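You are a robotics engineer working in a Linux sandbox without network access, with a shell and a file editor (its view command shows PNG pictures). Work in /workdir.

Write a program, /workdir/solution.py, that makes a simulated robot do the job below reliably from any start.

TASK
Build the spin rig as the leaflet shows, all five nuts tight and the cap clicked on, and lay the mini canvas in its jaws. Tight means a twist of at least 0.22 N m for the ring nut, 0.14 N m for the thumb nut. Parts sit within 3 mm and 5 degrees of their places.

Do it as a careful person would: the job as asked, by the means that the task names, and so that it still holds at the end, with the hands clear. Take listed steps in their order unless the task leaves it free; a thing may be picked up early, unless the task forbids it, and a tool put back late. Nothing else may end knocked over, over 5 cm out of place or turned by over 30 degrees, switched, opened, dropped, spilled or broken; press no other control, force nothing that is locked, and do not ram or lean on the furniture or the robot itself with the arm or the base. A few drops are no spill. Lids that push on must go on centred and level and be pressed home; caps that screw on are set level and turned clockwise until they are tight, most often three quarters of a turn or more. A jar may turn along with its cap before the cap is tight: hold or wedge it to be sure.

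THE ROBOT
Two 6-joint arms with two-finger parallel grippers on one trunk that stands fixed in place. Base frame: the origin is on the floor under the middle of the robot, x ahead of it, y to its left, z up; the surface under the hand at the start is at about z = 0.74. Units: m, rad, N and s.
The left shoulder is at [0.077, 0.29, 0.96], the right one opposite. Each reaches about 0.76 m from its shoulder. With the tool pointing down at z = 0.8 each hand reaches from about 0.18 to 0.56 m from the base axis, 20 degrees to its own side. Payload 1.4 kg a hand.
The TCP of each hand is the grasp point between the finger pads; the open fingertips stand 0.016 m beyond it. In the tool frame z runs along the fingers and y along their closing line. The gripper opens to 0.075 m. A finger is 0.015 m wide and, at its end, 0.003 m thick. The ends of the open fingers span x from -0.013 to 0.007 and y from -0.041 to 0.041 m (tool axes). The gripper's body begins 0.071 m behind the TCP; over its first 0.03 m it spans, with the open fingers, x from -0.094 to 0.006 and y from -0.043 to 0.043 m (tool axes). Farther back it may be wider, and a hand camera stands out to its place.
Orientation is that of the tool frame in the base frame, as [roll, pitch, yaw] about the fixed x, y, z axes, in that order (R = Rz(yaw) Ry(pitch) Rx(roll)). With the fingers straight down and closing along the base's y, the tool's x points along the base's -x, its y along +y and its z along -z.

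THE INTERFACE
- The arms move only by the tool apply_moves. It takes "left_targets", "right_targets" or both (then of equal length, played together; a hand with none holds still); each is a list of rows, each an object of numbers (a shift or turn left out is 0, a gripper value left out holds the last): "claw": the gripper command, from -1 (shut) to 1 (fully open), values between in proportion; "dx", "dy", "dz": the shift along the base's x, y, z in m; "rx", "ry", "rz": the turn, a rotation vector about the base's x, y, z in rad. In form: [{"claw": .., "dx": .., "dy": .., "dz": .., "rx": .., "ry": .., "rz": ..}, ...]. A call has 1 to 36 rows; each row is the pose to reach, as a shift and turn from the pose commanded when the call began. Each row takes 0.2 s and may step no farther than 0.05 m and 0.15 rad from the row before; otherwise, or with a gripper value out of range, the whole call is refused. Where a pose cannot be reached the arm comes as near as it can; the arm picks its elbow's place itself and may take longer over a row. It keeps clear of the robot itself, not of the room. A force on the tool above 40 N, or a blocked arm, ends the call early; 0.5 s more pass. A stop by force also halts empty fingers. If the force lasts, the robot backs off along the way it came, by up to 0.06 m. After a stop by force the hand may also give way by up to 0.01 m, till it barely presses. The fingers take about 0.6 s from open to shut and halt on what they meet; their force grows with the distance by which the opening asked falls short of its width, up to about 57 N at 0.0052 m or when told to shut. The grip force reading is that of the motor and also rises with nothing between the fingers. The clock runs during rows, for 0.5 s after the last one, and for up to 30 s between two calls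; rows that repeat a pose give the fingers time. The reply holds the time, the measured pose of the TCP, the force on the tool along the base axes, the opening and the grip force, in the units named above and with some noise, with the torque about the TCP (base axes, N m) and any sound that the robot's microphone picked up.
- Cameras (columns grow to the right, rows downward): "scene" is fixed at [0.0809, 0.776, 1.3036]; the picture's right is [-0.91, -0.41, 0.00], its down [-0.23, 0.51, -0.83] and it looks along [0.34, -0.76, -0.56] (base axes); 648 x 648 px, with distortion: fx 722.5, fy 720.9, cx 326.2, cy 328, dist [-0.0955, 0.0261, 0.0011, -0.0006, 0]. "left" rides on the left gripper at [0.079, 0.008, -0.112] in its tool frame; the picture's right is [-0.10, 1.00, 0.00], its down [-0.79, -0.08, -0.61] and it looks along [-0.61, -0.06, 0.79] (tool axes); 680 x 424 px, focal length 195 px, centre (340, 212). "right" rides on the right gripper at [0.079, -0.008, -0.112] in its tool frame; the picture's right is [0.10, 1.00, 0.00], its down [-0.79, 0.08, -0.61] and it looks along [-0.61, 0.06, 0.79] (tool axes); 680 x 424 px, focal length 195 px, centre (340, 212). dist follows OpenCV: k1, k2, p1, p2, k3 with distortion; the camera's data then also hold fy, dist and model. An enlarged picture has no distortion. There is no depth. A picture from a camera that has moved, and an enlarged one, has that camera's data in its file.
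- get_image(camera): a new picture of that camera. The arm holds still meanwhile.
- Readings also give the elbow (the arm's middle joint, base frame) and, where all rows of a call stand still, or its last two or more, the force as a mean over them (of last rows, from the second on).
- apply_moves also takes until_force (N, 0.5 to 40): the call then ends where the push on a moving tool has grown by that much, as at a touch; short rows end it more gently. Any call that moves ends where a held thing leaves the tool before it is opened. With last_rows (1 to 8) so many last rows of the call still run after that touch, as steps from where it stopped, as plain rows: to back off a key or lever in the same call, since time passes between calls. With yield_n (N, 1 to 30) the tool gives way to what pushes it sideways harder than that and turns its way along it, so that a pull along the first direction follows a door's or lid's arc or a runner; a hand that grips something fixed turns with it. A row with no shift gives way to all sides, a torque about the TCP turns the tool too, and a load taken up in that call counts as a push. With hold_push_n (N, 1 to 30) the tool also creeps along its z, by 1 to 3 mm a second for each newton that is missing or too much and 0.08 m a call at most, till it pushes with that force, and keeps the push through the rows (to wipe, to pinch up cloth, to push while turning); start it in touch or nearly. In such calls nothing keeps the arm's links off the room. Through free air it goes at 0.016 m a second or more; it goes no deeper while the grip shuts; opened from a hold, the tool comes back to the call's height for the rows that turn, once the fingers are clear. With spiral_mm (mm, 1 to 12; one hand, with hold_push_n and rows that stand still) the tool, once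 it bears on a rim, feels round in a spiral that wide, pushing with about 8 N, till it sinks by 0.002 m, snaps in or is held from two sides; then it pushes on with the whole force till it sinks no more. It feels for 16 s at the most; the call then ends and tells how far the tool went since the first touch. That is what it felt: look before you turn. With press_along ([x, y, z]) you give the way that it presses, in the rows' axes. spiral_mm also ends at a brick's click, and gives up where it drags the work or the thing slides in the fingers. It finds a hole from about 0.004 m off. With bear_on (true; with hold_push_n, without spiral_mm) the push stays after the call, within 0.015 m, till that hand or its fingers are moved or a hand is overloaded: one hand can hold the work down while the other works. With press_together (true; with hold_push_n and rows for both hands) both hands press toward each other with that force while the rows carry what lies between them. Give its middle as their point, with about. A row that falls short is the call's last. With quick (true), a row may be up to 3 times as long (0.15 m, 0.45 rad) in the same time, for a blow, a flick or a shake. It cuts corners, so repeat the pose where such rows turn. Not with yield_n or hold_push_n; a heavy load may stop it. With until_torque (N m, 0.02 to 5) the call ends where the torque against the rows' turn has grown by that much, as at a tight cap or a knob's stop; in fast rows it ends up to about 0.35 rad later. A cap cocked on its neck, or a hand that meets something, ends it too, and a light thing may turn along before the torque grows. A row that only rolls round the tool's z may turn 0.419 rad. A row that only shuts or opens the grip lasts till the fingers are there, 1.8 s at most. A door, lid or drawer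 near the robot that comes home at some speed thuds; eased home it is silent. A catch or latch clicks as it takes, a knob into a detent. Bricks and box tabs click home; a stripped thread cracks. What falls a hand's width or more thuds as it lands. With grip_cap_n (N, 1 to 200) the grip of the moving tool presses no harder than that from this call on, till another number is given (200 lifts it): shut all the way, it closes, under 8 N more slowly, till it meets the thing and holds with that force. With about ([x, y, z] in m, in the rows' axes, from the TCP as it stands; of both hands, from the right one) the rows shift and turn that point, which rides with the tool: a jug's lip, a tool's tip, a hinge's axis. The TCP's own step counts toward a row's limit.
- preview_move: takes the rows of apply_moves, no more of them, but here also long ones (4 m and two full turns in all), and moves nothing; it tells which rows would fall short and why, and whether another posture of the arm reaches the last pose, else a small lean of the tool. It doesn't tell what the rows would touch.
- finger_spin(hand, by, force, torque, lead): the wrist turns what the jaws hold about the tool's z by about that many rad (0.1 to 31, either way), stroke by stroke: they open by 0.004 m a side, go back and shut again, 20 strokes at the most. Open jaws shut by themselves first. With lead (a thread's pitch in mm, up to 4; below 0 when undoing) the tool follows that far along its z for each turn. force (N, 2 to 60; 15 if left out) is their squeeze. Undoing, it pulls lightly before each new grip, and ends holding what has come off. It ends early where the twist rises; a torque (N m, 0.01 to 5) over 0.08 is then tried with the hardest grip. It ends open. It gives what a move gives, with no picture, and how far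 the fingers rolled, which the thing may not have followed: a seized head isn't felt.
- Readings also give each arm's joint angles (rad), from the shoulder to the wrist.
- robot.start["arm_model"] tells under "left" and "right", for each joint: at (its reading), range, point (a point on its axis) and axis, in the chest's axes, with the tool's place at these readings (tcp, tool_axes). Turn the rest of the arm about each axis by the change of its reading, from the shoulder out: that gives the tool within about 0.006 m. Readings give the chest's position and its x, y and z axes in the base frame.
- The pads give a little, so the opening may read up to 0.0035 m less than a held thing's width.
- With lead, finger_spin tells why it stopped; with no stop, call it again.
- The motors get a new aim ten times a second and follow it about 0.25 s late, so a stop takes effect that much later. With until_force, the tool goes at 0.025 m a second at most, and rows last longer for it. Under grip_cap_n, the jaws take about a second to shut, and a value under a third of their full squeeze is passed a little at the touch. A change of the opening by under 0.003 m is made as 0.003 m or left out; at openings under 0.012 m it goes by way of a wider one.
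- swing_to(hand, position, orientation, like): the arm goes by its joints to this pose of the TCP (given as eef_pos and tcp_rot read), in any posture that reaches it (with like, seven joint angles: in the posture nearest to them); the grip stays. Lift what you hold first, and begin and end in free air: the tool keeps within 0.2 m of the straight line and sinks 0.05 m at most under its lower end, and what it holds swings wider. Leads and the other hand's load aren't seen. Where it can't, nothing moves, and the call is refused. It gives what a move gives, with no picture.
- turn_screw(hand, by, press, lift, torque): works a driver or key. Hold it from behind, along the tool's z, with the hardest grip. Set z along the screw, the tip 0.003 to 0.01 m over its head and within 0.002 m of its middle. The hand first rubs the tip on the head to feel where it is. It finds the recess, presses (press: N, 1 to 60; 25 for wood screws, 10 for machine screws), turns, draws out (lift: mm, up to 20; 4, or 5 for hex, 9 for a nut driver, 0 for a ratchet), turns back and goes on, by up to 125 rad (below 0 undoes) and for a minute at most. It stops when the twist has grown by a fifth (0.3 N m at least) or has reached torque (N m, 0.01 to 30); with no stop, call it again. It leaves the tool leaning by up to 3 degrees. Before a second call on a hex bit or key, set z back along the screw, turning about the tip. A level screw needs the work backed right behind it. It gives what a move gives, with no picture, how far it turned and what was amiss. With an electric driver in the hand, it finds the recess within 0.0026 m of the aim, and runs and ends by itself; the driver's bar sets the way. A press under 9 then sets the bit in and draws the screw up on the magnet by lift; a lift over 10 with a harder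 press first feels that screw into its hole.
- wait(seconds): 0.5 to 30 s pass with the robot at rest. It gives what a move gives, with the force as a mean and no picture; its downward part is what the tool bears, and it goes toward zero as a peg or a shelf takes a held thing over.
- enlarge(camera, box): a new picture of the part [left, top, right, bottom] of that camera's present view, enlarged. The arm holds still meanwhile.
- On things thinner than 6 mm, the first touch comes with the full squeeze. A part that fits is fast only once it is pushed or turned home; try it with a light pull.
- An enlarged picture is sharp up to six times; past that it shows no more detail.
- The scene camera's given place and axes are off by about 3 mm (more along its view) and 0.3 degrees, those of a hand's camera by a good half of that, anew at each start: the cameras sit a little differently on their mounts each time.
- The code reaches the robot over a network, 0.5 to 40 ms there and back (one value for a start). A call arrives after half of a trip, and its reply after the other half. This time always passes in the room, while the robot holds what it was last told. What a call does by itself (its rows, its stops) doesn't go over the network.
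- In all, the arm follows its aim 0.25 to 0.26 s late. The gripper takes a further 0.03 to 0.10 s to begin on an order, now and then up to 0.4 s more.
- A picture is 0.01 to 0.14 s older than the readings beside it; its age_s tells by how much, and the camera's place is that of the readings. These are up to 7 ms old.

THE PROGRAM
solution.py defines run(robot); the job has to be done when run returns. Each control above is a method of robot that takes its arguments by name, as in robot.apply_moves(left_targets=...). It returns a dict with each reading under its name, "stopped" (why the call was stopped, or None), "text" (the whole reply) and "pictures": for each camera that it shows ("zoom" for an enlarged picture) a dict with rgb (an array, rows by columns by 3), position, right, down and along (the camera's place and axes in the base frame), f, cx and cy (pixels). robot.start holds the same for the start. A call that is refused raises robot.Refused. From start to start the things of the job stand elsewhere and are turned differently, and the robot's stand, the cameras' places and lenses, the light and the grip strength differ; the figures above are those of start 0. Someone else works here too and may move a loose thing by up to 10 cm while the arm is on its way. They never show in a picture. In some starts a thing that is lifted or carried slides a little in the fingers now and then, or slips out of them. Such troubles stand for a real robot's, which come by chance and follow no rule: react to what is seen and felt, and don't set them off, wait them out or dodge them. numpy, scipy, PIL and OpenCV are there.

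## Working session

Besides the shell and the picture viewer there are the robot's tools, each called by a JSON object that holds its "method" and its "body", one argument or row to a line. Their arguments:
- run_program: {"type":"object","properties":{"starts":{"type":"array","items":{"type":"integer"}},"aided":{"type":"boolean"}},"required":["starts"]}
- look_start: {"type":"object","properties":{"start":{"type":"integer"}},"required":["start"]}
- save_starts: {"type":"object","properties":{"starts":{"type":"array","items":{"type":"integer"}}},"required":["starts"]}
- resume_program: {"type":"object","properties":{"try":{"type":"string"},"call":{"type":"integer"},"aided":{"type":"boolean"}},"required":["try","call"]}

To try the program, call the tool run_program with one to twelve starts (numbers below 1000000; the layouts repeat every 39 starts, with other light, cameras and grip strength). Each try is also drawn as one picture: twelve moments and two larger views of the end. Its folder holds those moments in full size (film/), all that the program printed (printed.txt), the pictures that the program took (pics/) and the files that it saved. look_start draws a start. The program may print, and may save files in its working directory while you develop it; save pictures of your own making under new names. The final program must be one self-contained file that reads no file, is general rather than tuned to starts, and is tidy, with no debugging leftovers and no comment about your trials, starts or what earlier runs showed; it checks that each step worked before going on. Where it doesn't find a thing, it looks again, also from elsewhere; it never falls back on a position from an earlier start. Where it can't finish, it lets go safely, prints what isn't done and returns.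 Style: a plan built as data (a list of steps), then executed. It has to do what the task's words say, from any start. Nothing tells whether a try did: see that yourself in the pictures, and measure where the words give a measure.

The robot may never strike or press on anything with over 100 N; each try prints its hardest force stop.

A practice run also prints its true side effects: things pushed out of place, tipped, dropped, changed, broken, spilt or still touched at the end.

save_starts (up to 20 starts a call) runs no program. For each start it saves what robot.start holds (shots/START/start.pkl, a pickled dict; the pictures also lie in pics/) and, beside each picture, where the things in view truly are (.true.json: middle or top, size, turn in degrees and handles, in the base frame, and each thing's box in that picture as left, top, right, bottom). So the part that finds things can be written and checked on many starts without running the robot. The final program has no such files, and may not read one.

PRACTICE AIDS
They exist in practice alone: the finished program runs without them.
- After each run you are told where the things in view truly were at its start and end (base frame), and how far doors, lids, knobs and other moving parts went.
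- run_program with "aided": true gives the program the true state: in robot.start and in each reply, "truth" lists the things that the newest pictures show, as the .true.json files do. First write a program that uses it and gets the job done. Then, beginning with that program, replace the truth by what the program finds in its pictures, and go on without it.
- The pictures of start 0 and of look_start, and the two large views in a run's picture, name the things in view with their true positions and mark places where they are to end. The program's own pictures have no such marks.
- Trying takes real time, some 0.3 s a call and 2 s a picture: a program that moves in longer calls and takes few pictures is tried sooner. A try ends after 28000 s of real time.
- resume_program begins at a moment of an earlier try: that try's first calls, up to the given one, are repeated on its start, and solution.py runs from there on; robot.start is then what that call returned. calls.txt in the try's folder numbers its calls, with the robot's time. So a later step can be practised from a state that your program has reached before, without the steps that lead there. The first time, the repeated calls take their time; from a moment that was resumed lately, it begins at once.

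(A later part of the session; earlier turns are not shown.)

```bash
cd /workdir/src; cat i_find.py j_move.py
```

```text
# ---------------------------------------------------------------- finding things anywhere on the table

WHOLE_TABLE = ((0.08, -0.66), (0.98, 0.72))
Guess = namedtuple('Guess', 'merit kind frame')


class Shot:
    """A picture with the pose of its camera and what stood in its way."""

    def __init__(self, world, arm, view):
        self.arm, self.stance, self.view, self.camera = arm, arm.stance(), view, arm.camera.frame()
        self.blockers = world.blockers(arm, [world.one(BOARD)])

    @cached_property
    def open_sight(self):
        """For each pixel, whether it can show the table."""
        rows, columns = np.mgrid[2:self.view.height:4, 2:self.view.width:4]
        rays = self.view.rays(np.c_[columns.ravel(), rows.ravel()])
        depth = (self.camera[2, 3] - TABLE_Z) / np.maximum(-rays @ self.camera[2, :3], 0.1)
        free = unhidden(rays * 0.9 * depth[:, None], [item for item in self.blockers if item[0].ball[1] > 0.02])
        free = cv2.erode(free.reshape(rows.shape).astype(np.uint8), np.ones((3, 3), np.uint8), borderValue=0)
        return cv2.resize(free.astype(np.float32), (self.view.width, self.view.height))


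class Sweep:
    """Lays pictures onto level planes over the table and slides the outlines of shapes across the edges there."""

    def __init__(self, shots, cell, area=WHOLE_TABLE):
        self.shots, self.cell, self.corner = shots, cell, np.array(area[0])
        self.grid = np.stack(np.meshgrid(*[np.arange(a, b, cell) for a, b in zip(*area)], indexing='ij'), axis=-1)
        self.planes, self.responses = {}, {}

    def plane(self, height):
        """The edges at a height above the table, as the cosine and sine of twice their direction."""
        if height not in self.planes:
            total, weights = np.zeros(self.grid.shape, np.float32), np.full(self.grid.shape[:2], 0.1, np.float32)
            points = np.dstack([self.grid, np.full(self.grid.shape[:2], TABLE_Z + height)]).astype(np.float32)
            for shot in self.shots:
                back, rise = inverse(shot.camera).astype(np.float32), shot.camera[2, 3] - TABLE_Z - height
                seen = points @ back[:3, :3].T + back[:3, 3]
                view = shot.view.level(int(np.log2(max(self.cell * shot.view.focal / max(rise, 0.05), 1))))
                grain = seen[..., 2] / shot.view.focal * np.sqrt(np.sqrt(np.einsum('ijk,ijk->ij', seen, seen)) / max(rise, 0.01))
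                weight = sample(shot.open_sight, shot.view.project(seen)) * (seen[..., 2] > 0.03) / (1 + (grain / self.cell) ** 4)
                flat = sample(view.tone, view.project(seen))
                along_x, along_y = cv2.Sobel(flat, -1, 0, 1, scale=1 / 8), cv2.Sobel(flat, -1, 1, 0, scale=1 / 8)
                xx, yy, xy = (np.einsum('ijk,ijk->ij', a, b) for a, b in ((along_x, along_x), (along_y, along_y), (along_x, along_y)))
                share = weight / (xx + yy + 7.0 ** 2)
                total += np.dstack([(xx - yy) * share, 2 * xy * share])
                weights += weight
            self.planes[height] = total / weights[..., None]
        return self.planes[height]

    def response(self, shape, frame):
        """How well the level edges of a shape, standing so over the origin, are met at each place."""
        eye = carry(inverse(frame), (0, 0, 0.6))
        points, ways = shape.edges(eye, self.cell)
        keep = ~shape.hides(eye, points, -0.15 * MM) & (np.abs(ways @ frame[2, :3]) < 0.6)
        points, ways = carry(frame, points[keep]), ways[keep] @ frame[:3, :3].T
        double = 2 * np.arctan2(ways[:, 0], -ways[:, 1])
        heights = np.round(points[:, 2] / (2 * self.cell)) * 2 * self.cell
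        half = int(np.abs(points[:, :2]).max() / self.cell) + 1
        cells = np.round(points[:, :2] / self.cell).astype(int) + half
        total = np.zeros(self.grid.shape[:2], np.float32)
        for height in np.unique(heights):
            for channel, part in enumerate((np.cos(double), np.sin(double))):
                kernel = np.zeros((2 * half + 1,) * 2, np.float32)
                np.add.at(kernel, tuple(cells[heights == height].T), part[heights == height] / len(points))
                total += cv2.filter2D(self.plane(round(height, 4))[..., channel], -1, kernel, borderType=cv2.BORDER_CONSTANT)
        return total

    def vacant(self, things):
        """Which cells are under none of these things."""
        points = np.dstack([self.grid, np.full(self.grid.shape[:2], TABLE_Z)]).reshape(-1, 3)
        free = np.ones(len(points), bool)
        for thing in things:
            if thing.kind is not BOARD and not thing.fitted:
                near = np.linalg.norm(points - thing.middle(), axis=1) < thing.shape.ball[1] + 0.06
                level = points[near] + (thing.frame()[2, 3] + 0.003 - TABLE_Z) * UP
                free[near] &= thing.shape.distance(carry(inverse(thing.frame()), level)) > 0.004
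        return free.reshape(self.grid.shape[:2])

    def best_responses(self, kind, rest):
        """For each cell the best response of a thing that lies in this way, and the turn that gives it."""
        key = kind, rest.tobytes()
        if key not in self.responses:
            span = kind.period if abs(rest[2, 2]) > 0.99 else 2 * np.pi
            yaws = np.linspace(0, span, max(int(span * kind.shape.ball[1] / (3.5 * self.cell)), 1), endpoint=False)
            best, best_yaw = np.full(self.grid.shape[:2], -1, np.float32), np.zeros(self.grid.shape[:2], np.float32)
            for yaw in yaws[np.cos(yaws) > 0.8] if kind is STAND else yaws:
                response = self.response(kind.shape, upright(0, 0, 0, yaw) @ rest)
                best_yaw[response > best] = yaw
                best = np.maximum(best, response)
            self.responses[key] = best, best_yaw
        return self.responses[key]

    def guesses(self, kind, rest, count, vacant):
        """The likeliest places of a thing that lies on the table in this way."""
        best, best_yaw = self.best_responses(kind, rest)
        if kind is STAND:
            vacant = vacant & (self.grid[..., 0] > 0.45) & (np.abs(self.grid[..., 1]) < 0.33)
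        found, best = [], best * vacant
        for _ in range(count):
            cell = np.unravel_index(best.argmax(), best.shape)
            found.append(Guess(best[cell], kind, upright(*self.grid[cell], TABLE_Z, best_yaw[cell]) @ rest))
            best[np.sum((self.grid - self.grid[cell]) ** 2, axis=2) < min(0.8 * kind.shape.ball[1], 0.04) ** 2] = -1
        return [guess for guess in found if guess.merit > 0.06]


def tint(shots, shape, frame):
    """The colour of a thing against the table round it: its red, its blue and its brightness, as logarithms."""
    skin = shape.skin(max(shape.ball[1] / 12, 1.5 * MM))
    around = np.linspace(0, 2 * np.pi, 24)
    around = carry(frame, shape.ball[0]) * (1, 1, 0) + np.c_[np.cos(around), np.sin(around), 0 * around] * (shape.ball[1] + 0.015) + TABLE_Z * UP
    tints = []
    for shot in shots:
        back = inverse(shot.camera)
        colours = []
        for seen, own in ((carry(back @ frame, skin), -0.3 * MM), (carry(back, around), 0)):
            seen = seen[shot.view.holds(shot.view.project(seen)) & (seen[:, 2] > 0.03)]
            seen = seen[unhidden(seen, [(shape, back @ frame, own)] + shot.blockers)]
            if len(seen) > 5:
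                logs = np.log(sample(shot.view.rgb, shot.view.project(seen)[None])[0] + 10.0)
                colours.append(np.median(np.c_[logs[:, 0] - logs[:, 1], logs[:, 2] - logs[:, 1], logs[:, 1]], axis=0))
        if len(colours) == 2:
            tints.append(colours[0] - colours[1])
    return np.median(tints, axis=0) if tints else np.zeros(3)


def polish(shots, guess, sigma, rng):
    """Fits a guess to the pictures that show it best: its pose, the share of its edges that are met, and those pictures."""
    shape, sights = guess.kind.shape, []
    for shot in shots:
        frame = inverse(shot.camera) @ guess.frame
        if frame[2, 3] > 0.05 and (shape.ball[1] > 0.1 or shot.view.holds(shot.view.project(frame[:3, 3]))):
            term = Term(shot.view, shape, frame, [item for item in shot.blockers if may_cover(shape, frame, *item[:2])])
            sights.append((len(visible_edges(term)[0]), term, shot))
    sights = [sight for sight in sorted(sights, key=lambda sight: -sight[0])[:3] if sight[0] >= 14]
    if not sights:
        return guess.frame, 0.0, []
    _, terms, shots = zip(*sights)
    slopes = np.vstack([block_diag(shot.camera[:3, :3].T, shot.camera[:3, :3].T) for shot in shots])
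    cov = slopes * sigma ** 2 @ slopes.T + np.diag(np.tile(doubts(0.9, 0.9, 0.15, 0.15) ** 2, len(terms)))
    start = None
    if shape.ball[1] > 0.07 or sigma[3] > 5 * DEG:
        start = cov[:, :6] @ np.linalg.solve(cov[:6, :6], search_edges(terms[0], cov[:6, :6], rng, 400))
    fit = fit_edges(terms, cov, ((0, 4), (0, 3), (0, 2), (0, 2)), start)
    change = sigma ** 2 * (slopes.T @ np.linalg.solve(cov, fit.steps.ravel()))
    return nudged(guess.frame, change), fit.support @ fit.counts / max(fit.counts.sum(), 1), shots


def colour_misfit(colour, tints):
    """How badly the tints of a thing go with the colour that it should have."""
    red, blue, bright = tints
    excess = {'any': [0], 'grey': [0.08 - blue, red - 0.05], 'white': [0.03 - blue, -0.5 * bright],
              'dark': [0.5 * (bright + 0.35), -blue, red - 0.15], 'blue': [0.25 - blue], 'red': [0.3 - red, -0.3 - blue],
              'yellow': [blue + 0.1, red - 0.35, 0.3 * (-0.7 - bright)], 'bronze': [0.08 - red, blue + 0.03, red - 0.5]}[colour]
    return 1.5 * np.sum(np.maximum(excess, 0))


def overlap(a, frame_a, b, frame_b):
    """Whether two shapes cannot both be there."""
    if length(carry(frame_a, a.ball[0]) - carry(frame_b, b.ball[0])) > a.ball[1] + b.ball[1]:
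        return False
    if a.ball[1] > b.ball[1]:
        return overlap(b, frame_b, a, frame_a)
    points = carry(frame_a, a.skin(0.004))
    shadow = points * (1, 1, 0) + (TABLE_Z + 0.003) * UP
    return any(np.mean(b.distance(carry(inverse(frame_b), spots)) < 0.001) > 0.25 for spots in (points, shadow))


def candidates(sweep, kind, rests, vacant, rng):
    """Guesses of where things of a kind lie, each fitted to the pictures and rated anew."""
    for rest in rests:
        for guess in sweep.guesses(kind, rest, kind.count + 4, vacant):
            starts, sigma = [guess.frame], kind.doubts_at(guess.frame, 5)
            if kind is STAND:
                starts, sigma = [guess.frame @ pose((0, y, 0)) for y in (-0.1, 0, 0.1)], np.array([0.012, 0.04, 0, 0, 0, 0.05])
            for start in starts:
                frame, support, shots = polish(sweep.shots, guess._replace(frame=start), sigma, rng)
                yield Guess(support + 0.4 * guess.merit - colour_misfit(kind.colour, tint(shots, kind.shape, frame)), kind, frame)


def census(world, shots, wanted, area=WHOLE_TABLE, fallen=False, least=0.75):
    """Looks in the shots for the wanted things, the large ones first, and takes the likeliest places for theirs."""
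    for cell, large in ((0.006, True), (0.002, False)):
        sweep, progress = Sweep(shots, cell, area), True
        while progress:
            missing = [thing for thing in wanted if not thing.known and (thing.shape.ball[1] > 0.07) == large]
            vacant, guesses, progress = sweep.vacant([thing for thing in world.things if thing.known]), [], False
            for kind in dict.fromkeys(thing.kind for thing in missing):
                guesses += candidates(sweep, kind, kind.usual + kind.fallen * fallen, vacant, world.rng)
            for merit, kind, frame in sorted(guesses, key=lambda guess: -guess.merit):
                thing = next((thing for thing in missing if thing.kind is kind and not thing.known), None)
                if thing and merit > least and not any(overlap(kind.shape, frame, other.shape, other.frame())
                                                       for other in world.things if other.known and other.kind is not BOARD):
                    thing.found(frame)
                    progress = True


def find_supports(world, shots):
    """Finds the board by the washers that lie on it, and takes the riser to be under the canvas."""
    board, riser, canvas = world.one(BOARD), world.one(RISER), world.one(CANVAS)
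    if canvas.known and not riser.known:
        riser.found(upright(*canvas.frame()[:2, 3]))
    places = np.array([thing.middle()[:2] for thing in world.things if thing.known and thing.kind.on_rib(thing.frame())])
    if not board.known and len(places):
        sweep = Sweep(shots, 0.003, (places.min(axis=0) - 0.2, places.max(axis=0) + 0.2))
        near = np.linalg.norm(sweep.grid - np.median(places, axis=0), axis=2) < 0.09

        def rating(guess):
            on_board = carry(inverse(guess.frame), np.c_[places, np.zeros(len(places))])
            return guess.merit + 0.2 * np.sum((np.abs(on_board[:, :1] - RIBS * MM).min(axis=1) < 0.014) & (np.abs(on_board[:, 1]) < 0.025))
        board.found(max(candidates(sweep, BOARD, BOARD.usual, near, world.rng), key=rating).frame)
# ---------------------------------------------------------------- moving without touching anything

AMPLE = 0.04
PARK = {'left': hand_pose((0.24, 0.47, 0.98), 0.5), 'right': hand_pose((0.24, -0.47, 0.98), -0.5)}
TRUNK = [(PLATFORM, np.eye(4), 0.002), (PEDESTALS, np.eye(4), 0.0)]
Mover = namedtuple('Mover', 'shape frames spacing margin')


def hand_movers(frames, tools, opening):
    """The solids of an arm in many postures, with how finely they are checked and how much room they want."""
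    movers = [Mover(ARM_LINKS[link], frames[:, link], 0.025, 0.008) for link in (2, 3)]
    movers += [Mover(PALM, tools, 0.012, 0.003), Mover(CAMERA_STALK, tools, 0.012, 0.006)]
    for sign in FINGERS:
        fingers = tools @ pose((0, sign * opening / 2, 0))
        movers += [Mover(FINGERS[sign], fingers, 0.004, 0.0), Mover(FINGER_ROOTS[sign], fingers, 0.012, 0.003)]
    return movers


def arm_solids(world, arm):
    return [(shape, frame, 0.012) for shape, frame in world.robot_solids(arm) + [(CAMERA_STALK, arm.frame())]]


def obstacles(world, arm, but=()):
    """All that this arm must keep clear of, but for the things named, what it holds, and an idle arm, which can make way."""
    solids = [(thing.shape, thing.frame(), 0.008 if thing.kind is STAND else 0.0) for thing in world.things
              if thing.known and thing not in but and not thing.rides_on(arm)]
    return solids + TRUNK + world.spared + (arm_solids(world, arm.partner) if arm.partner.grasp else [])


def room(movers, solids, floor=True):
    """For each posture the least room, beyond the margins, between the movers and the solids or the table."""
    least = np.full(len(movers[0].frames), AMPLE)
    middles = np.array([carry(frame, shape.ball[0]) for shape, frame, _ in solids])
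    radii = np.array([shape.ball[1] + margin for shape, _, margin in solids])
    for shape, frames, spacing, margin in movers:
        points, (middle, radius) = shape.skin(spacing), shape.ball
        if floor:
            least = np.minimum(least, (frames[:, 2, :3] @ points.T).min(axis=1) + frames[:, 2, 3] - TABLE_Z - margin)
        centres = frames[:, :3, :3] @ middle + frames[:, :3, 3]
        apart = np.linalg.norm(centres[:, None] - middles, axis=2) - radii - radius - margin
        for index in np.flatnonzero((apart < least[:, None]).any(axis=0)):
            solid, frame, extra = solids[index]
            back = inverse(frame)
            near = (solid.distance(carry(back, centres)) - radius - margin - extra < least) & (least > -0.002)
            if near.any():
                local = back @ frames[near]
                spots = points @ local[:, :3, :3].transpose(0, 2, 1) + local[:, None, :3, 3]
                close = np.linalg.norm(spots - solid.ball[0], axis=2) < solid.ball[1] + AMPLE
                distances = np.full(close.shape, np.inf)
                distances[close] = solid.distance(spots[close])
                least[near] = np.minimum(least[near], distances.min(axis=1) - margin - extra)
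    return least


def hand_room(arm, joints, opening, solids):
    """The room that an arm has in many postures. The robot shuns its trunk by the motors' angles, so these count too."""
    read = link_frames(arm.side, joints - arm.twist(joints))
    return np.minimum(room(hand_movers(link_frames(arm.side, joints), arm.tool_at(joints), opening), solids),
                      room(hand_movers(read, read[:, 6], opening), TRUNK, False))


def room_on_way(world, arm, joints):
    solids = obstacles(world, arm) + arm_solids(world, arm.partner)
    least = hand_room(arm, joints, arm.opening, solids)
    if arm.held:
        least = np.minimum(least, room([Mover(arm.held.shape, arm.tool_at(joints) @ arm.held.local, 0.006, 0.0)], solids))
    return least


def stride(arm, start, end):
    """How many full rows lie between two postures."""
    tools = tool_frame(arm.side, np.linspace(start, end, 5))
    steps = np.array([gap(b, a) for a, b in zip(tools, tools[1:])])
    return 4 * max(np.linalg.norm(steps[:, :3], axis=1).max() / ROW_SHIFT, np.linalg.norm(steps[:, 3:], axis=1).max() / ROW_TURN)


def eased(count):
    """Shares of a way in count steps that start and end gently."""
    even = np.linspace(0, 1, count + 1)[1:]
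    return 0.5 * even + 0.25 * (1 - np.cos(np.pi * even))


def route(world, arm, goal):
    """Postures between which the arm can go straight, by its joints, from where it is to goal."""
    ends = np.array([arm.joints(), goal])
    wanted = np.minimum(0.015, 0.8 * room_on_way(world, arm, ends) - 0.001)
    tools = arm.tool_at(ends)
    for attempt in range(200):
        vias = []
        if attempt:
            level = max(tools[:, 2, 3]) + world.rng.uniform(0, min(0.02 * attempt, 0.16))
            asides = world.rng.normal(0, 0.0004 * attempt * (attempt % 2), (2, 3)) * (1, 1, 0)
            vias = np.array([arm.joints_for(shifted(tool, aside + (level - tool[2, 3]) * UP)) for tool, aside in zip(tools, asides)])
            wander = world.rng.normal(0, max(attempt - 12, 0) * 0.005, 6)
            vias = list(arm.in_range([vias[0], vias.mean(axis=0) + wander, vias[1]] if attempt > 12 else vias))
        corners = [ends[0]] + vias + [goal]
        way = np.vstack([np.linspace(a, b, int(3 * stride(arm, a, b)) + 2) for a, b in zip(corners, corners[1:])])
        from_ends = np.linalg.norm(arm.tool_at(way)[:, None, :3, 3] - tools[:, :3, 3], axis=2)
        rise = np.interp(attempt, (30, 150), (0.2, 0.03))
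        if (room_on_way(world, arm, way) >= np.minimum((wanted + rise * from_ends).min(axis=1), 0.015)).all():
            return corners
    raise Trouble('no free way for the %s arm' % arm.side)


def checked(arm, done):
    """Raises Trouble unless a move ran to its end with its load still in the fingers."""
    if arm.held and arm.opening < arm.grasp.width - 0.005:
        thing, arm.held, arm.grasp = arm.held, None, None
        thing.lose()
        raise Trouble('the %s slipped out of the fingers' % thing.kind.name)
    if not done:
        raise Trouble('the %s arm was stopped on its way' % arm.side)


def travel(world, arm, goal):
    """Takes the arm to these joint angles through free air."""
    if np.abs(goal - arm.joints()).max() > 0.004:
        corners = route(world, arm, goal)
        path = [a + np.outer(eased(int(1.5 * stride(arm, a, b)) + 2), b - a) for a, b in zip(corners, corners[1:])]
        checked(arm, arm.follow(np.vstack(path)))
        if arm.held:
            arm.held.doubt(doubts(0.3, 0.3, 0.7, 0.3))


def line_to(arm, tool, pace):
    """Joint angles for a straight move of the tool, at most pace far a row."""
    start = arm.frame()
    step = gap(tool, start)
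    count = int(1.3 * max(length(step[:3]) / pace, length(step[3:]) / (8 * pace))) + 1
    return arm.joints_for(np.array([nudged(start, share * step) for share in eased(count)]))


def glide(arm, tool, pace=0.015, **options):
    """Takes the tool straight to this pose."""
    checked(arm, arm.follow(line_to(arm, tool, pace), **options))


def backed(tools, distance):
    return tools @ pose((0, 0, -distance))


def raised(tools, distance):
    return pose(distance * UP) @ tools


def draw_away(world, arm, lift):
    """Lifts the hand, edging away from what stands close and out from under what hangs over its load."""
    def way(aside):
        far = length(aside) > 0.02
        corners = [0 * UP] + [0.008 * UP, aside + 0.008 * UP] * far + [aside + lift * UP]
        shifts = [a + share * (b - a) for a, b in zip(corners, corners[1:]) for share in eased(int(length(b - a) / 0.009) + 2)]
        return arm.joints_for(np.array([shifted(arm.frame(), shift) for shift in shifts]))

    def merit(aside):
        rooms = np.minimum(room_on_way(world, arm, way(aside)), 0.01)
        return rooms.mean() + 3 * min(rooms[2:].min(), 0) - 0.04 * length(aside) + min(arm.leeway(way(aside)).min() - 0.02, 0)
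    ring = np.array([(np.cos(a), np.sin(a), 0) for a in np.arange(8) * np.pi / 4])
    aside = max([0 * UP, *(0.018 * ring)], key=merit)
    if room_on_way(world, arm, way(aside))[2:].min() < 0.001:
        aside = max([aside, *(0.045 * ring), *(0.08 * ring)], key=merit)
    checked(arm, arm.follow(way(aside)))


def park(world, arm):
    travel(world, arm, arm.in_range(arm.joints_for(PARK[arm.side])))
```

```bash
cd /workdir/src; cat k_look.py l_grasp.py m_handle.py
```

```text
# ---------------------------------------------------------------- looking

# Where the left hand looks from: position, heading, tilt. The right hand's places are mirrored.
VIEWPOINTS = (
    (((0.36, -0.03, 0.93), 0.8, 0), ((0.33, 0.16, 0.93), -1.7, 0), ((0.30, 0.12, 0.98), -0.5, 0),
     ((0.30, 0.30, 0.98), 0, 0), ((0.45, 0.28, 0.97), 0, 0.1), ((0.42, 0.42, 0.97), -0.9, 0.3)),
    (((0.56, 0.28, 1.0), 0, 0.5), ((0.52, 0.48, 0.97), 0.2, 0.3), ((0.33, 0.50, 0.96), 0.3, 0), ((0.50, 0.05, 1.0), -0.2, 0.2)),
    (((0.58, 0.22, 0.97), 1.2, 0.3), ((0.56, 0.46, 0.96), -1.1, 0.2), ((0.27, 0.33, 0.93), 1.6, 0), ((0.30, 0.0, 0.93), -1.2, 0)))
FINGER_BOX = [270, 160, 410, 247]


def box_round(arm, points):
    """The part of the camera's view that shows these points."""
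    lens = arm.lens
    pixels = np.clip(lens.project(carry(inverse(arm.camera.frame()), points)), 0, (lens.width, lens.height))
    low, high = pixels.min(axis=0), pixels.max(axis=0)
    size = np.array([lens.width, lens.height]) * np.clip(((high - low) / (lens.width, lens.height)).max(), 1 / 3.4, 1)
    corner = np.clip((low + high - size) / 2, 0, (lens.width, lens.height) - size)
    return [int(value) for value in (*corner, *(corner + size))]


def close_up(arm, point, radius):
    """An enlarged picture of a ball in the room."""
    return arm.picture(box_round(arm, point + radius * np.vstack([arm.camera.frame()[:3, :2].T, -arm.camera.frame()[:3, :2].T])))


def in_sight(world, arm, view, things, most):
    """Those of the things that this view should show well."""
    back, blockers = inverse(arm.camera.frame()), world.blockers(arm, things)
    counts = {}
    for thing in things:
        frame = back @ thing.frame()
        if thing.shape.ball[1] > 0.07 or frame[2, 3] > 0.05 and view.holds(view.project(carry(frame, thing.shape.ball[0])), 8):
            near = [item for item in blockers if may_cover(thing.shape, frame, *item[:2])]
            counts[thing] = len(visible_edges(Term(view, thing.shape, frame, near))[0])
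    return [thing for thing in sorted(counts, key=lambda thing: -counts[thing])[:most] if counts[thing] >= 20]


def take_bearings(world, arm, view):
    """Learns from the things in a wide picture where the camera stands, and returns the picture as a shot."""
    things = in_sight(world, arm, view, [thing for thing in world.things if thing.known and thing.kind not in (STAND, RISER)
                                         and not thing.rides_on(arm)], 8)
    if things:
        world.believe(world.sight(arm, [view], things, draws=1200), 0.6)
    return Shot(world, arm, view)


def find_camera(world, arm):
    """Learns how the camera sits on the hand from where it sees the open fingers."""
    world.believe(world.sight(arm, [arm.picture(FINGER_BOX)], list(arm.fingers.values()),
                              ((2, 6), (2, 3), (1, 3), (0, 3), (0, 2)), draws=0))


def find_base(world, arm):
    """Finds the base with an arm whose errors are not known yet."""
    base, shot, best = world.one(BASE), Shot(world, arm, arm.picture()), (0.65, None)
    for guess in Sweep([shot], 0.008).guesses(BASE, np.eye(4), 3, True):
        base.put(None, guess.frame, doubts(20, 0.1, 0.05, 0))
        sighting = world.sight(arm, [shot.view], [base], draws=1500)
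        if sighting.count[base] > 40 and sighting.support[base] > best[0]:
            best = sighting.support[base], guess.frame
    if best[1] is not None:
        base.put(None, best[1], doubts(20, 0.1, 0.05, 0))
        base.known = bool(world.believe(world.sight(arm, [shot.view], [base], draws=1500)))


def tour(world, viewpoints):
    """Shots of the table from these places, taken by one arm after the other."""
    shots = []
    for arm, sign in zip(world.arms, (1, -1)):
        for (x, y, z), heading, tilt in viewpoints:
            goal = arm.in_range(arm.joints_for(hand_pose((x, sign * y, z), sign * heading, tilt)))
            if room_on_way(world, arm, goal[None])[0] > 0.015:
                travel(world, arm, goal)
                if not any(thing.known for thing in world.things):
                    find_base(world, arm)
                if any(thing.known for thing in world.things):
                    shots.append(take_bearings(world, arm, arm.picture()))
        park(world, arm)
    return shots


def review(world, shots):
    """The shots with their cameras placed anew by all that has been found since they were taken."""
    stances, reviewed = [arm.stance() for arm in world.arms], []
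    for shot in shots:
        shot.arm.take_stance(*shot.stance)
        reviewed.append(take_bearings(world, shot.arm, shot.view))
        shot.arm.take_stance(*stances[world.arms.index(shot.arm)])
    return reviewed


def survey(world, needed):
    """Looks over the table, from more and more places, till the needed things are found."""
    shots, wanted = [], [thing for thing in world.things if thing.kind not in (BOARD, RISER)]
    for stage, viewpoints in enumerate(VIEWPOINTS):
        shots += tour(world, viewpoints)
        if not world.one(STAND).known:
            census(world, shots, wanted, least=0.85)
            shots = review(world, review(world, shots))
        census(world, shots, wanted)
        if stage and not all(thing.known for thing in needed):
            census(world, shots, wanted, fallen=True, least=0.75 if stage < len(VIEWPOINTS) - 1 else 0.65)
        find_supports(world, shots)
        if all(thing.known for thing in needed):
            return


def watch(world, arm, things, spots):
    """Fits things to close-ups of these (point, radius) spots, and tells which of them were seen."""
    return world.believe(world.sight(arm, [close_up(arm, *spot) for spot in spots], things))


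def find_again(world, arm, thing):
    """Looks for a thing round the place where it was: in what the arm sees now, else from all over the table."""
    place = thing.middle()[:2]
    thing.lose()
    wanted = [other for other in world.things if not other.known and other.kind in KIT]
    census(world, [take_bearings(world, arm, arm.picture())], wanted, (place - 0.2, place + 0.2), least=0.85)
    if not thing.known:
        survey(world, [thing])
    if not thing.known:
        raise Trouble('the %s was not found' % thing.kind.name)
# ---------------------------------------------------------------- choosing grasps

FINGER_GAP = 0.006
STANDOFF = 0.05
PAD_POINT = 0.011
FAIR_COST, BEARABLE_COST = 2.5, 4.0
PITCHES = (0, 10, -10, 20, -20, 30, -30, 38, 45, 51)
DIPS = np.array([0, 4, 8, 12, 17]) * DEG
Grasp = namedtuple('Grasp', 'tool width force hover cost dip', defaults=[0.0])
Grasp.__doc__ = """The pose of the tool on a part. The part is let go hover above its seat, for the fingers to stay free.

Fingers that cannot come in level dip against the part, which they tilt by as much when they shut."""
Choice = namedtuple('Choice', 'cost arm grasp index', defaults=[0])


def pinches(width, tip, x=0.0, azimuths=(0,), force=40, cost=0.0, pitches=PITCHES):
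    """Grasps from above, this many mm wide, with the fingertips reaching down to tip mm over the part's foot."""
    grasps = []
    for azimuth, pitch in itertools.product(azimuths, np.multiply(pitches, DEG)):
        height = tip * MM + 0.005 * np.cos(pitch) + 0.0055 * abs(np.sin(pitch))
        tool = backed(hand_pose((x * MM, 0, height), azimuth * DEG, pitch), PAD_POINT)
        grasps.append(Grasp(tool, width * MM, force, max(1.5 - tip, 0) * MM, cost + 0.6 * abs(pitch)))
    return grasps


def bar_pinches(places):
    return [grasp for x in places for grasp in pinches(30, 2, x, (0, 180), 55, x / 150)]


def washer_pinches(width):
    return pinches(width, -2) + pinches(width, 1, cost=0.3)


def dipped(tool, dip):
    """A tool that lies about level, with its fingers turned downward by dip."""
    return nudged(tool, np.r_[0, 0, 0, dip * unit(np.cross(UP, tool[:3, 2]))])


def corner_grips():
    """Grasps of the canvas by the faces of its frame at a corner; those of one dip stand together."""
    return [Grasp(dipped(hand_pose((-0.0635, -0.0635, 0.008), heading * DEG, np.pi / 2) @ upright(0, 0, 0, flip * DEG), dip),
                  0.016, 25, 0.0, 4 * dip + abs(heading - 45) / 200, dip)
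            for dip in DIPS for heading in range(-15, 106, 15) for flip in (-90, 90)]


GRASPS = {
    CANVAS: corner_grips(),
    WASHER: washer_pinches(32), CAGE: washer_pinches(32), WIDE_WASHER: washer_pinches(40),
    BUSH: pinches(14, 20), SLEEVE: pinches(46, 14, force=30), HUB: pinches(21.2, 20),
    LOWER_BAR: bar_pinches((24, 55)), UPPER_BAR: bar_pinches((33, 58)),
    RING_NUT: pinches(36, 2.5), THUMB_NUT: pinches(19.6, 2.5), CAP: pinches(18, 2.5),
    JAW: pinches(22, 11, -21, [180]) + pinches(21.5, 11, -20.75, (90, -90), cost=0.4) + pinches(22, 11, -21, cost=0.7),
}


def spins(kind):
    """The turns about its axis after which a thing offers the same grasps."""
    step = 15 * DEG if kind is HUB or not kind.period else kind.period
    return np.array([upright(0, 0, 0, yaw) for yaw in np.arange(0, 2 * np.pi - 0.01, step)])


def strain(arm, joints):
    """How awkward postures are; infinite where they cannot be taken."""
    leeway = arm.leeway(joints)
    cost = 0.03 / (np.maximum(leeway, 0) + 0.02) + 0.5 * np.maximum(1.0 - joints[..., 2], 0) + 0.04 * joints[..., 5] ** 2
    return np.where(leeway > 0.03, cost, np.inf)


def rate(arm, stations, opening, solids):
    """The cost of taking the hand to each of many poses; stations holds them and the poses on the way there."""
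    joints = arm.joints_for(stations)
    costs, least = strain(arm, joints).max(axis=0), np.full(joints.shape[1], AMPLE)
    for cameras in stations[:3] @ arm.camera.local:
        sight_lines = np.linspace(stations[0, :, :3, 3], cameras[:, :3, 3], 12)
        costs[PLATFORM.distance(sight_lines.reshape(-1, 3)).reshape(12, -1).min(axis=0) < 0.008] += BEARABLE_COST
    for postures in joints:
        open_to = np.isfinite(costs) & (least > 0)
        if open_to.any():
            least[open_to] = np.minimum(least[open_to], hand_room(arm, postures[open_to], opening, solids))
    return np.where(least > 0, costs + 0.002 / (np.abs(least) + 0.002), np.inf)


def rate_grasps(arm, frames, grasps, solids, lift, hovering=False):
    """For each grasp and each pose of a thing, the cost of holding it there and of lifting it this far."""
    costs = np.full((len(grasps), len(frames)), np.inf)
    for width in {grasp.width for grasp in grasps}:
        rows = [i for i, grasp in enumerate(grasps) if grasp.width == width]
        tools = np.vstack([raised(frames @ grasps[i].tool, hovering * grasps[i].hover) for i in rows])
        stations = np.array([tools, backed(tools, STANDOFF / 2), backed(tools, STANDOFF), raised(tools, lift)])
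        costs[rows] = rate(arm, stations, width + 2 * FINGER_GAP, solids).reshape(len(rows), -1)
    return costs


def rate_picks(world, arm, thing, grasps):
    """For each grasp of a thing where it lies the least cost, and the grasp turned as it has to be for that."""
    turns = spins(thing.kind)
    costs = rate_grasps(arm, thing.frame() @ turns, grasps, obstacles(world, arm), STANDOFF)
    tools = thing.frame() @ turns[None] @ np.array([grasp.tool for grasp in grasps])[:, None]
    costs += 0.12 * np.minimum(np.abs(arm.joints_for(backed(tools, STANDOFF)) - arm.joints()).max(axis=2), 1.5)
    return [Choice(row.min() + grasp.cost, arm, grasp._replace(tool=turns[row.argmin()] @ grasp.tool))
            for grasp, row in zip(grasps, costs)]


def rate_places(world, arm, thing, grasps, goals, lift):
    """For each grasp and each goal of a thing, the cost of setting it down there."""
    flat = goals.reshape(-1, 4, 4)
    costs = rate_grasps(arm, flat, grasps, obstacles(world, arm, [thing]), lift, True)
    loose = obstacles(world, arm, [thing] + [other for other in world.things if other.fitted])
    costs += np.where(room([Mover(thing.shape, flat, 0.006, 0.0)], loose, False) > 0.004, 0, np.inf)
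    return costs.reshape((len(grasps),) + goals.shape[:-2])


def best_pick(world, thing, onward, arms):
    """The best way to take a thing; onward tells for each arm what each of its grasps will cost afterwards."""
    choices = []
    for arm in arms:
        useful = np.flatnonzero(np.isfinite(onward[arm]))
        if len(useful):
            picks = rate_picks(world, arm, thing, [GRASPS[thing.kind][i] for i in useful])
            choices += [pick._replace(cost=pick.cost + onward[arm][i], index=i) for i, pick in zip(useful, picks) if pick.cost < np.inf]
    return min(choices, key=lambda choice: choice.cost, default=None)
# ---------------------------------------------------------------- taking and setting down

def spot_of(thing, margin=0.012):
    return thing.middle(), thing.shape.ball[1] + margin


def neighbours(world, arm, thing):
    """What a thing rests on or rides with, and may be fitted together with it."""
    if thing.kind.on_rib(thing.frame()) and not thing.fitted and world.one(BOARD).known:
        return [world.one(BOARD)]
    return []


def watch_rig(world, arm, spot, also=()):
    """Fits the rig, and what else is named, to a close-up of a (point, radius) spot. Tells what was seen."""
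    view = close_up(arm, *spot)
    shown = in_sight(world, arm, view, [thing for thing in world.things if thing.fitted and thing not in also], 6)
    return world.believe(world.sight(arm, [view], list(also) + shown)) if also or shown else []


def scan_rotor(world, arm):
    """Tries all turns of the rotor on a picture, and takes the one that meets clearly the most edges."""
    hub = world.one(HUB)
    parts = [part for part in world.rotor() if part.kind.period and (part is not hub or len(world.rotor()) == 1)]
    radius = max(part.shape.ball[1] for part in parts)
    view, back = close_up(arm, hub.middle(), radius + 0.03), inverse(arm.camera.frame())
    view = view.level(int(np.log2(max(view.focal * radius / length(carry(back, hub.middle())) / 60, 1))))
    blockers = [item for item in world.blockers(arm, parts) if item[0].ball[1] > 0.021]
    angles, merits = np.arange(0, 360 if len(parts) > 2 else 180) * DEG, []
    for angle in angles:
        with hub.turned(angle):
            edges = [visible_edges(Term(view, part.shape, back @ part.frame(), blockers), 2.0) for part in parts]
        merits.append(sum(np.sum(view.edginess(pixels[None], normals) - 0.2) for _, pixels, normals in edges if len(pixels)))
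    LOG('scan', np.argmax(merits), np.max(merits) - np.median(merits))
    if np.max(merits) > np.median(merits) + 12:
        hub.local = hub.local @ upright(0, 0, 0, angles[np.argmax(merits)])


def servo(arm, target, observe, point, tolerance, tries):
    """Looks and moves till the tool is on the pose that target gives, as judged at a point in the tool's axes."""
    for attempt in range(tries + 1):
        observe()
        miss = carry(target(), point) - carry(arm.frame(), point)
        tilt = length(gap(target(), arm.frame())[3:])
        LOG('  servo', miss * 1000, 'tilt %.1f' % (tilt / DEG))
        if attempt == tries or (length(miss[:2]) < tolerance and abs(miss[2]) < 1.3 * tolerance and tilt < 1.5 * DEG):
            return length(miss)
        glide(arm, target(), 0.008)


def inspect(world, arm, thing):
    """Has a close look at a thing, and finds it again if it is not where it was."""
    if thing.fitted:
        for scale in (1, 6):
            world.loosen_rotor(1.5 * scale, 0.2 * scale)
            if len(watch_rig(world, arm, (carry(arm.frame(), (0, 0, 0.02)), 0.08))):
                return
        raise Trouble('the rig is not to be seen')
    sighting = world.sight(arm, [close_up(arm, *spot_of(thing, 0.02))], [thing] + neighbours(world, arm, thing))
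    if thing not in world.believe(sighting) and sighting.count[thing] >= 30:
        find_again(world, arm, thing)
        raise Trouble('the %s was not where it had been' % thing.kind.name)


def go_before(world, arm, tool):
    """Takes the hand to this pose, with the other arm out of the way, and looks round."""
    if not arm.partner.grasp:
        park(world, arm.partner)
    travel(world, arm, arm.joints_for(tool))
    take_bearings(world, arm, arm.picture())


def approach(world, thing, choice, onward):
    """Takes a hand to before the thing, and tells which grasp is best now that it has been seen from near."""
    for _ in range(3):
        arm = choice.arm
        LOG('approach', thing.kind.name, arm.side, 'cost %.2f' % choice.cost, choice.index)
        go_before(world, arm, backed(thing.frame() @ choice.grasp.tool, STANDOFF))
        inspect(world, arm, thing)
        choice = best_pick(world, thing, onward, [arm]) or best_pick(world, thing, onward, world.arms)
        if choice is None:
            raise Trouble('the %s cannot be taken as it lies' % thing.kind.name)
        if choice.arm is arm and length(gap(thing.frame() @ choice.grasp.tool, arm.frame())[3:]) < 0.6:
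            break
    return choice


def close_in(world, arm, thing, target, tolerance):
    """Looks and moves till the open fingers stand round a thing."""
    if servo(arm, target, lambda: inspect(world, arm, thing), (0, 0, PAD_POINT), tolerance, 3) > 0.005:
        raise Trouble('the fingers did not get round the %s' % thing.kind.name)


def reach_round(world, arm, thing, grasp):
    """Brings the open fingers round a thing."""
    def target(distance=0.0):
        return backed(thing.frame() @ grasp.tool, distance)
    arm.open_to(grasp.width + 2 * FINGER_GAP)
    travel(world, arm, arm.joints_for(target(STANDOFF)))
    glide(arm, target(0.022))
    close_in(world, arm, thing, lambda: target(0.022), 0.0025)
    glide(arm, target(), 0.008)
    close_in(world, arm, thing, target, 0.0014)
    arm.grasp = grasp


def shut_on(arm, thing, force):
    arm.shut(force)
    LOG('  shut %.1f of %.1f' % (arm.opening * 1000, arm.grasp.width * 1000))
    if not -0.0045 < arm.opening - arm.grasp.width < 0.001 + 0.04 * arm.grasp.dip:
        raise Trouble('the %s is not between the fingers as it should be' % thing.kind.name)


def grip(world, arm, thing, grasp):
    reach_round(world, arm, thing, grasp)
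    shut_on(arm, thing, grasp.force)


def take_in_hand(arm, thing):
    """Notes that the gripped thing now rides with the hand, squared and centred by the pads."""
    nominal = inverse(dipped(arm.grasp.tool, -arm.grasp.dip))
    step = gap(inverse(arm.frame()) @ thing.frame(), nominal) * (1, 0, 1, 0, 1, 0)
    thing.put(arm, arm.frame() @ nudged(nominal, step), np.array([1 * MM, 0.3 * MM, 0.8 * MM, 2 * DEG, 2 * DEG, 1.5 * DEG]))
    arm.held, thing.fitted = thing, False


def pick(world, thing, choice, onward):
    """Takes a loose thing up, and tells how it was taken."""
    choice = approach(world, thing, choice, onward)
    arm = choice.arm
    grip(world, arm, thing, choice.grasp)
    take_in_hand(arm, thing)
    if thing.kind is CANVAS:
        glide(arm, raised(arm.frame(), 0.03 + 0.19 * choice.grasp.dip), 0.006)
    else:
        draw_away(world, arm, STANDOFF)
    if thing not in watch(world, arm, [thing], [spot_of(thing)]):
        raise Trouble('the %s does not sit well in the fingers' % thing.kind.name)
    LOG('  in hand', gap(thing.local, inverse(arm.grasp.tool)) * ([1000] * 3 + [57.3] * 3))
    return choice


def as_held(arm):
    return arm.grasp._replace(tool=inverse(arm.held.local))


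def open_hand(arm):
    if arm.held:
        arm.held.put(None, arm.held.frame(), doubts(1.5, 1.5, 2, 2))
    arm.held = arm.grasp = None
    if arm.claw == -1:
        arm.open_to(arm.opening + 2 * FINGER_GAP)


def let_go(arm):
    """Opens the fingers and draws the hand back."""
    open_hand(arm)
    glide(arm, backed(arm.frame(), STANDOFF))
```

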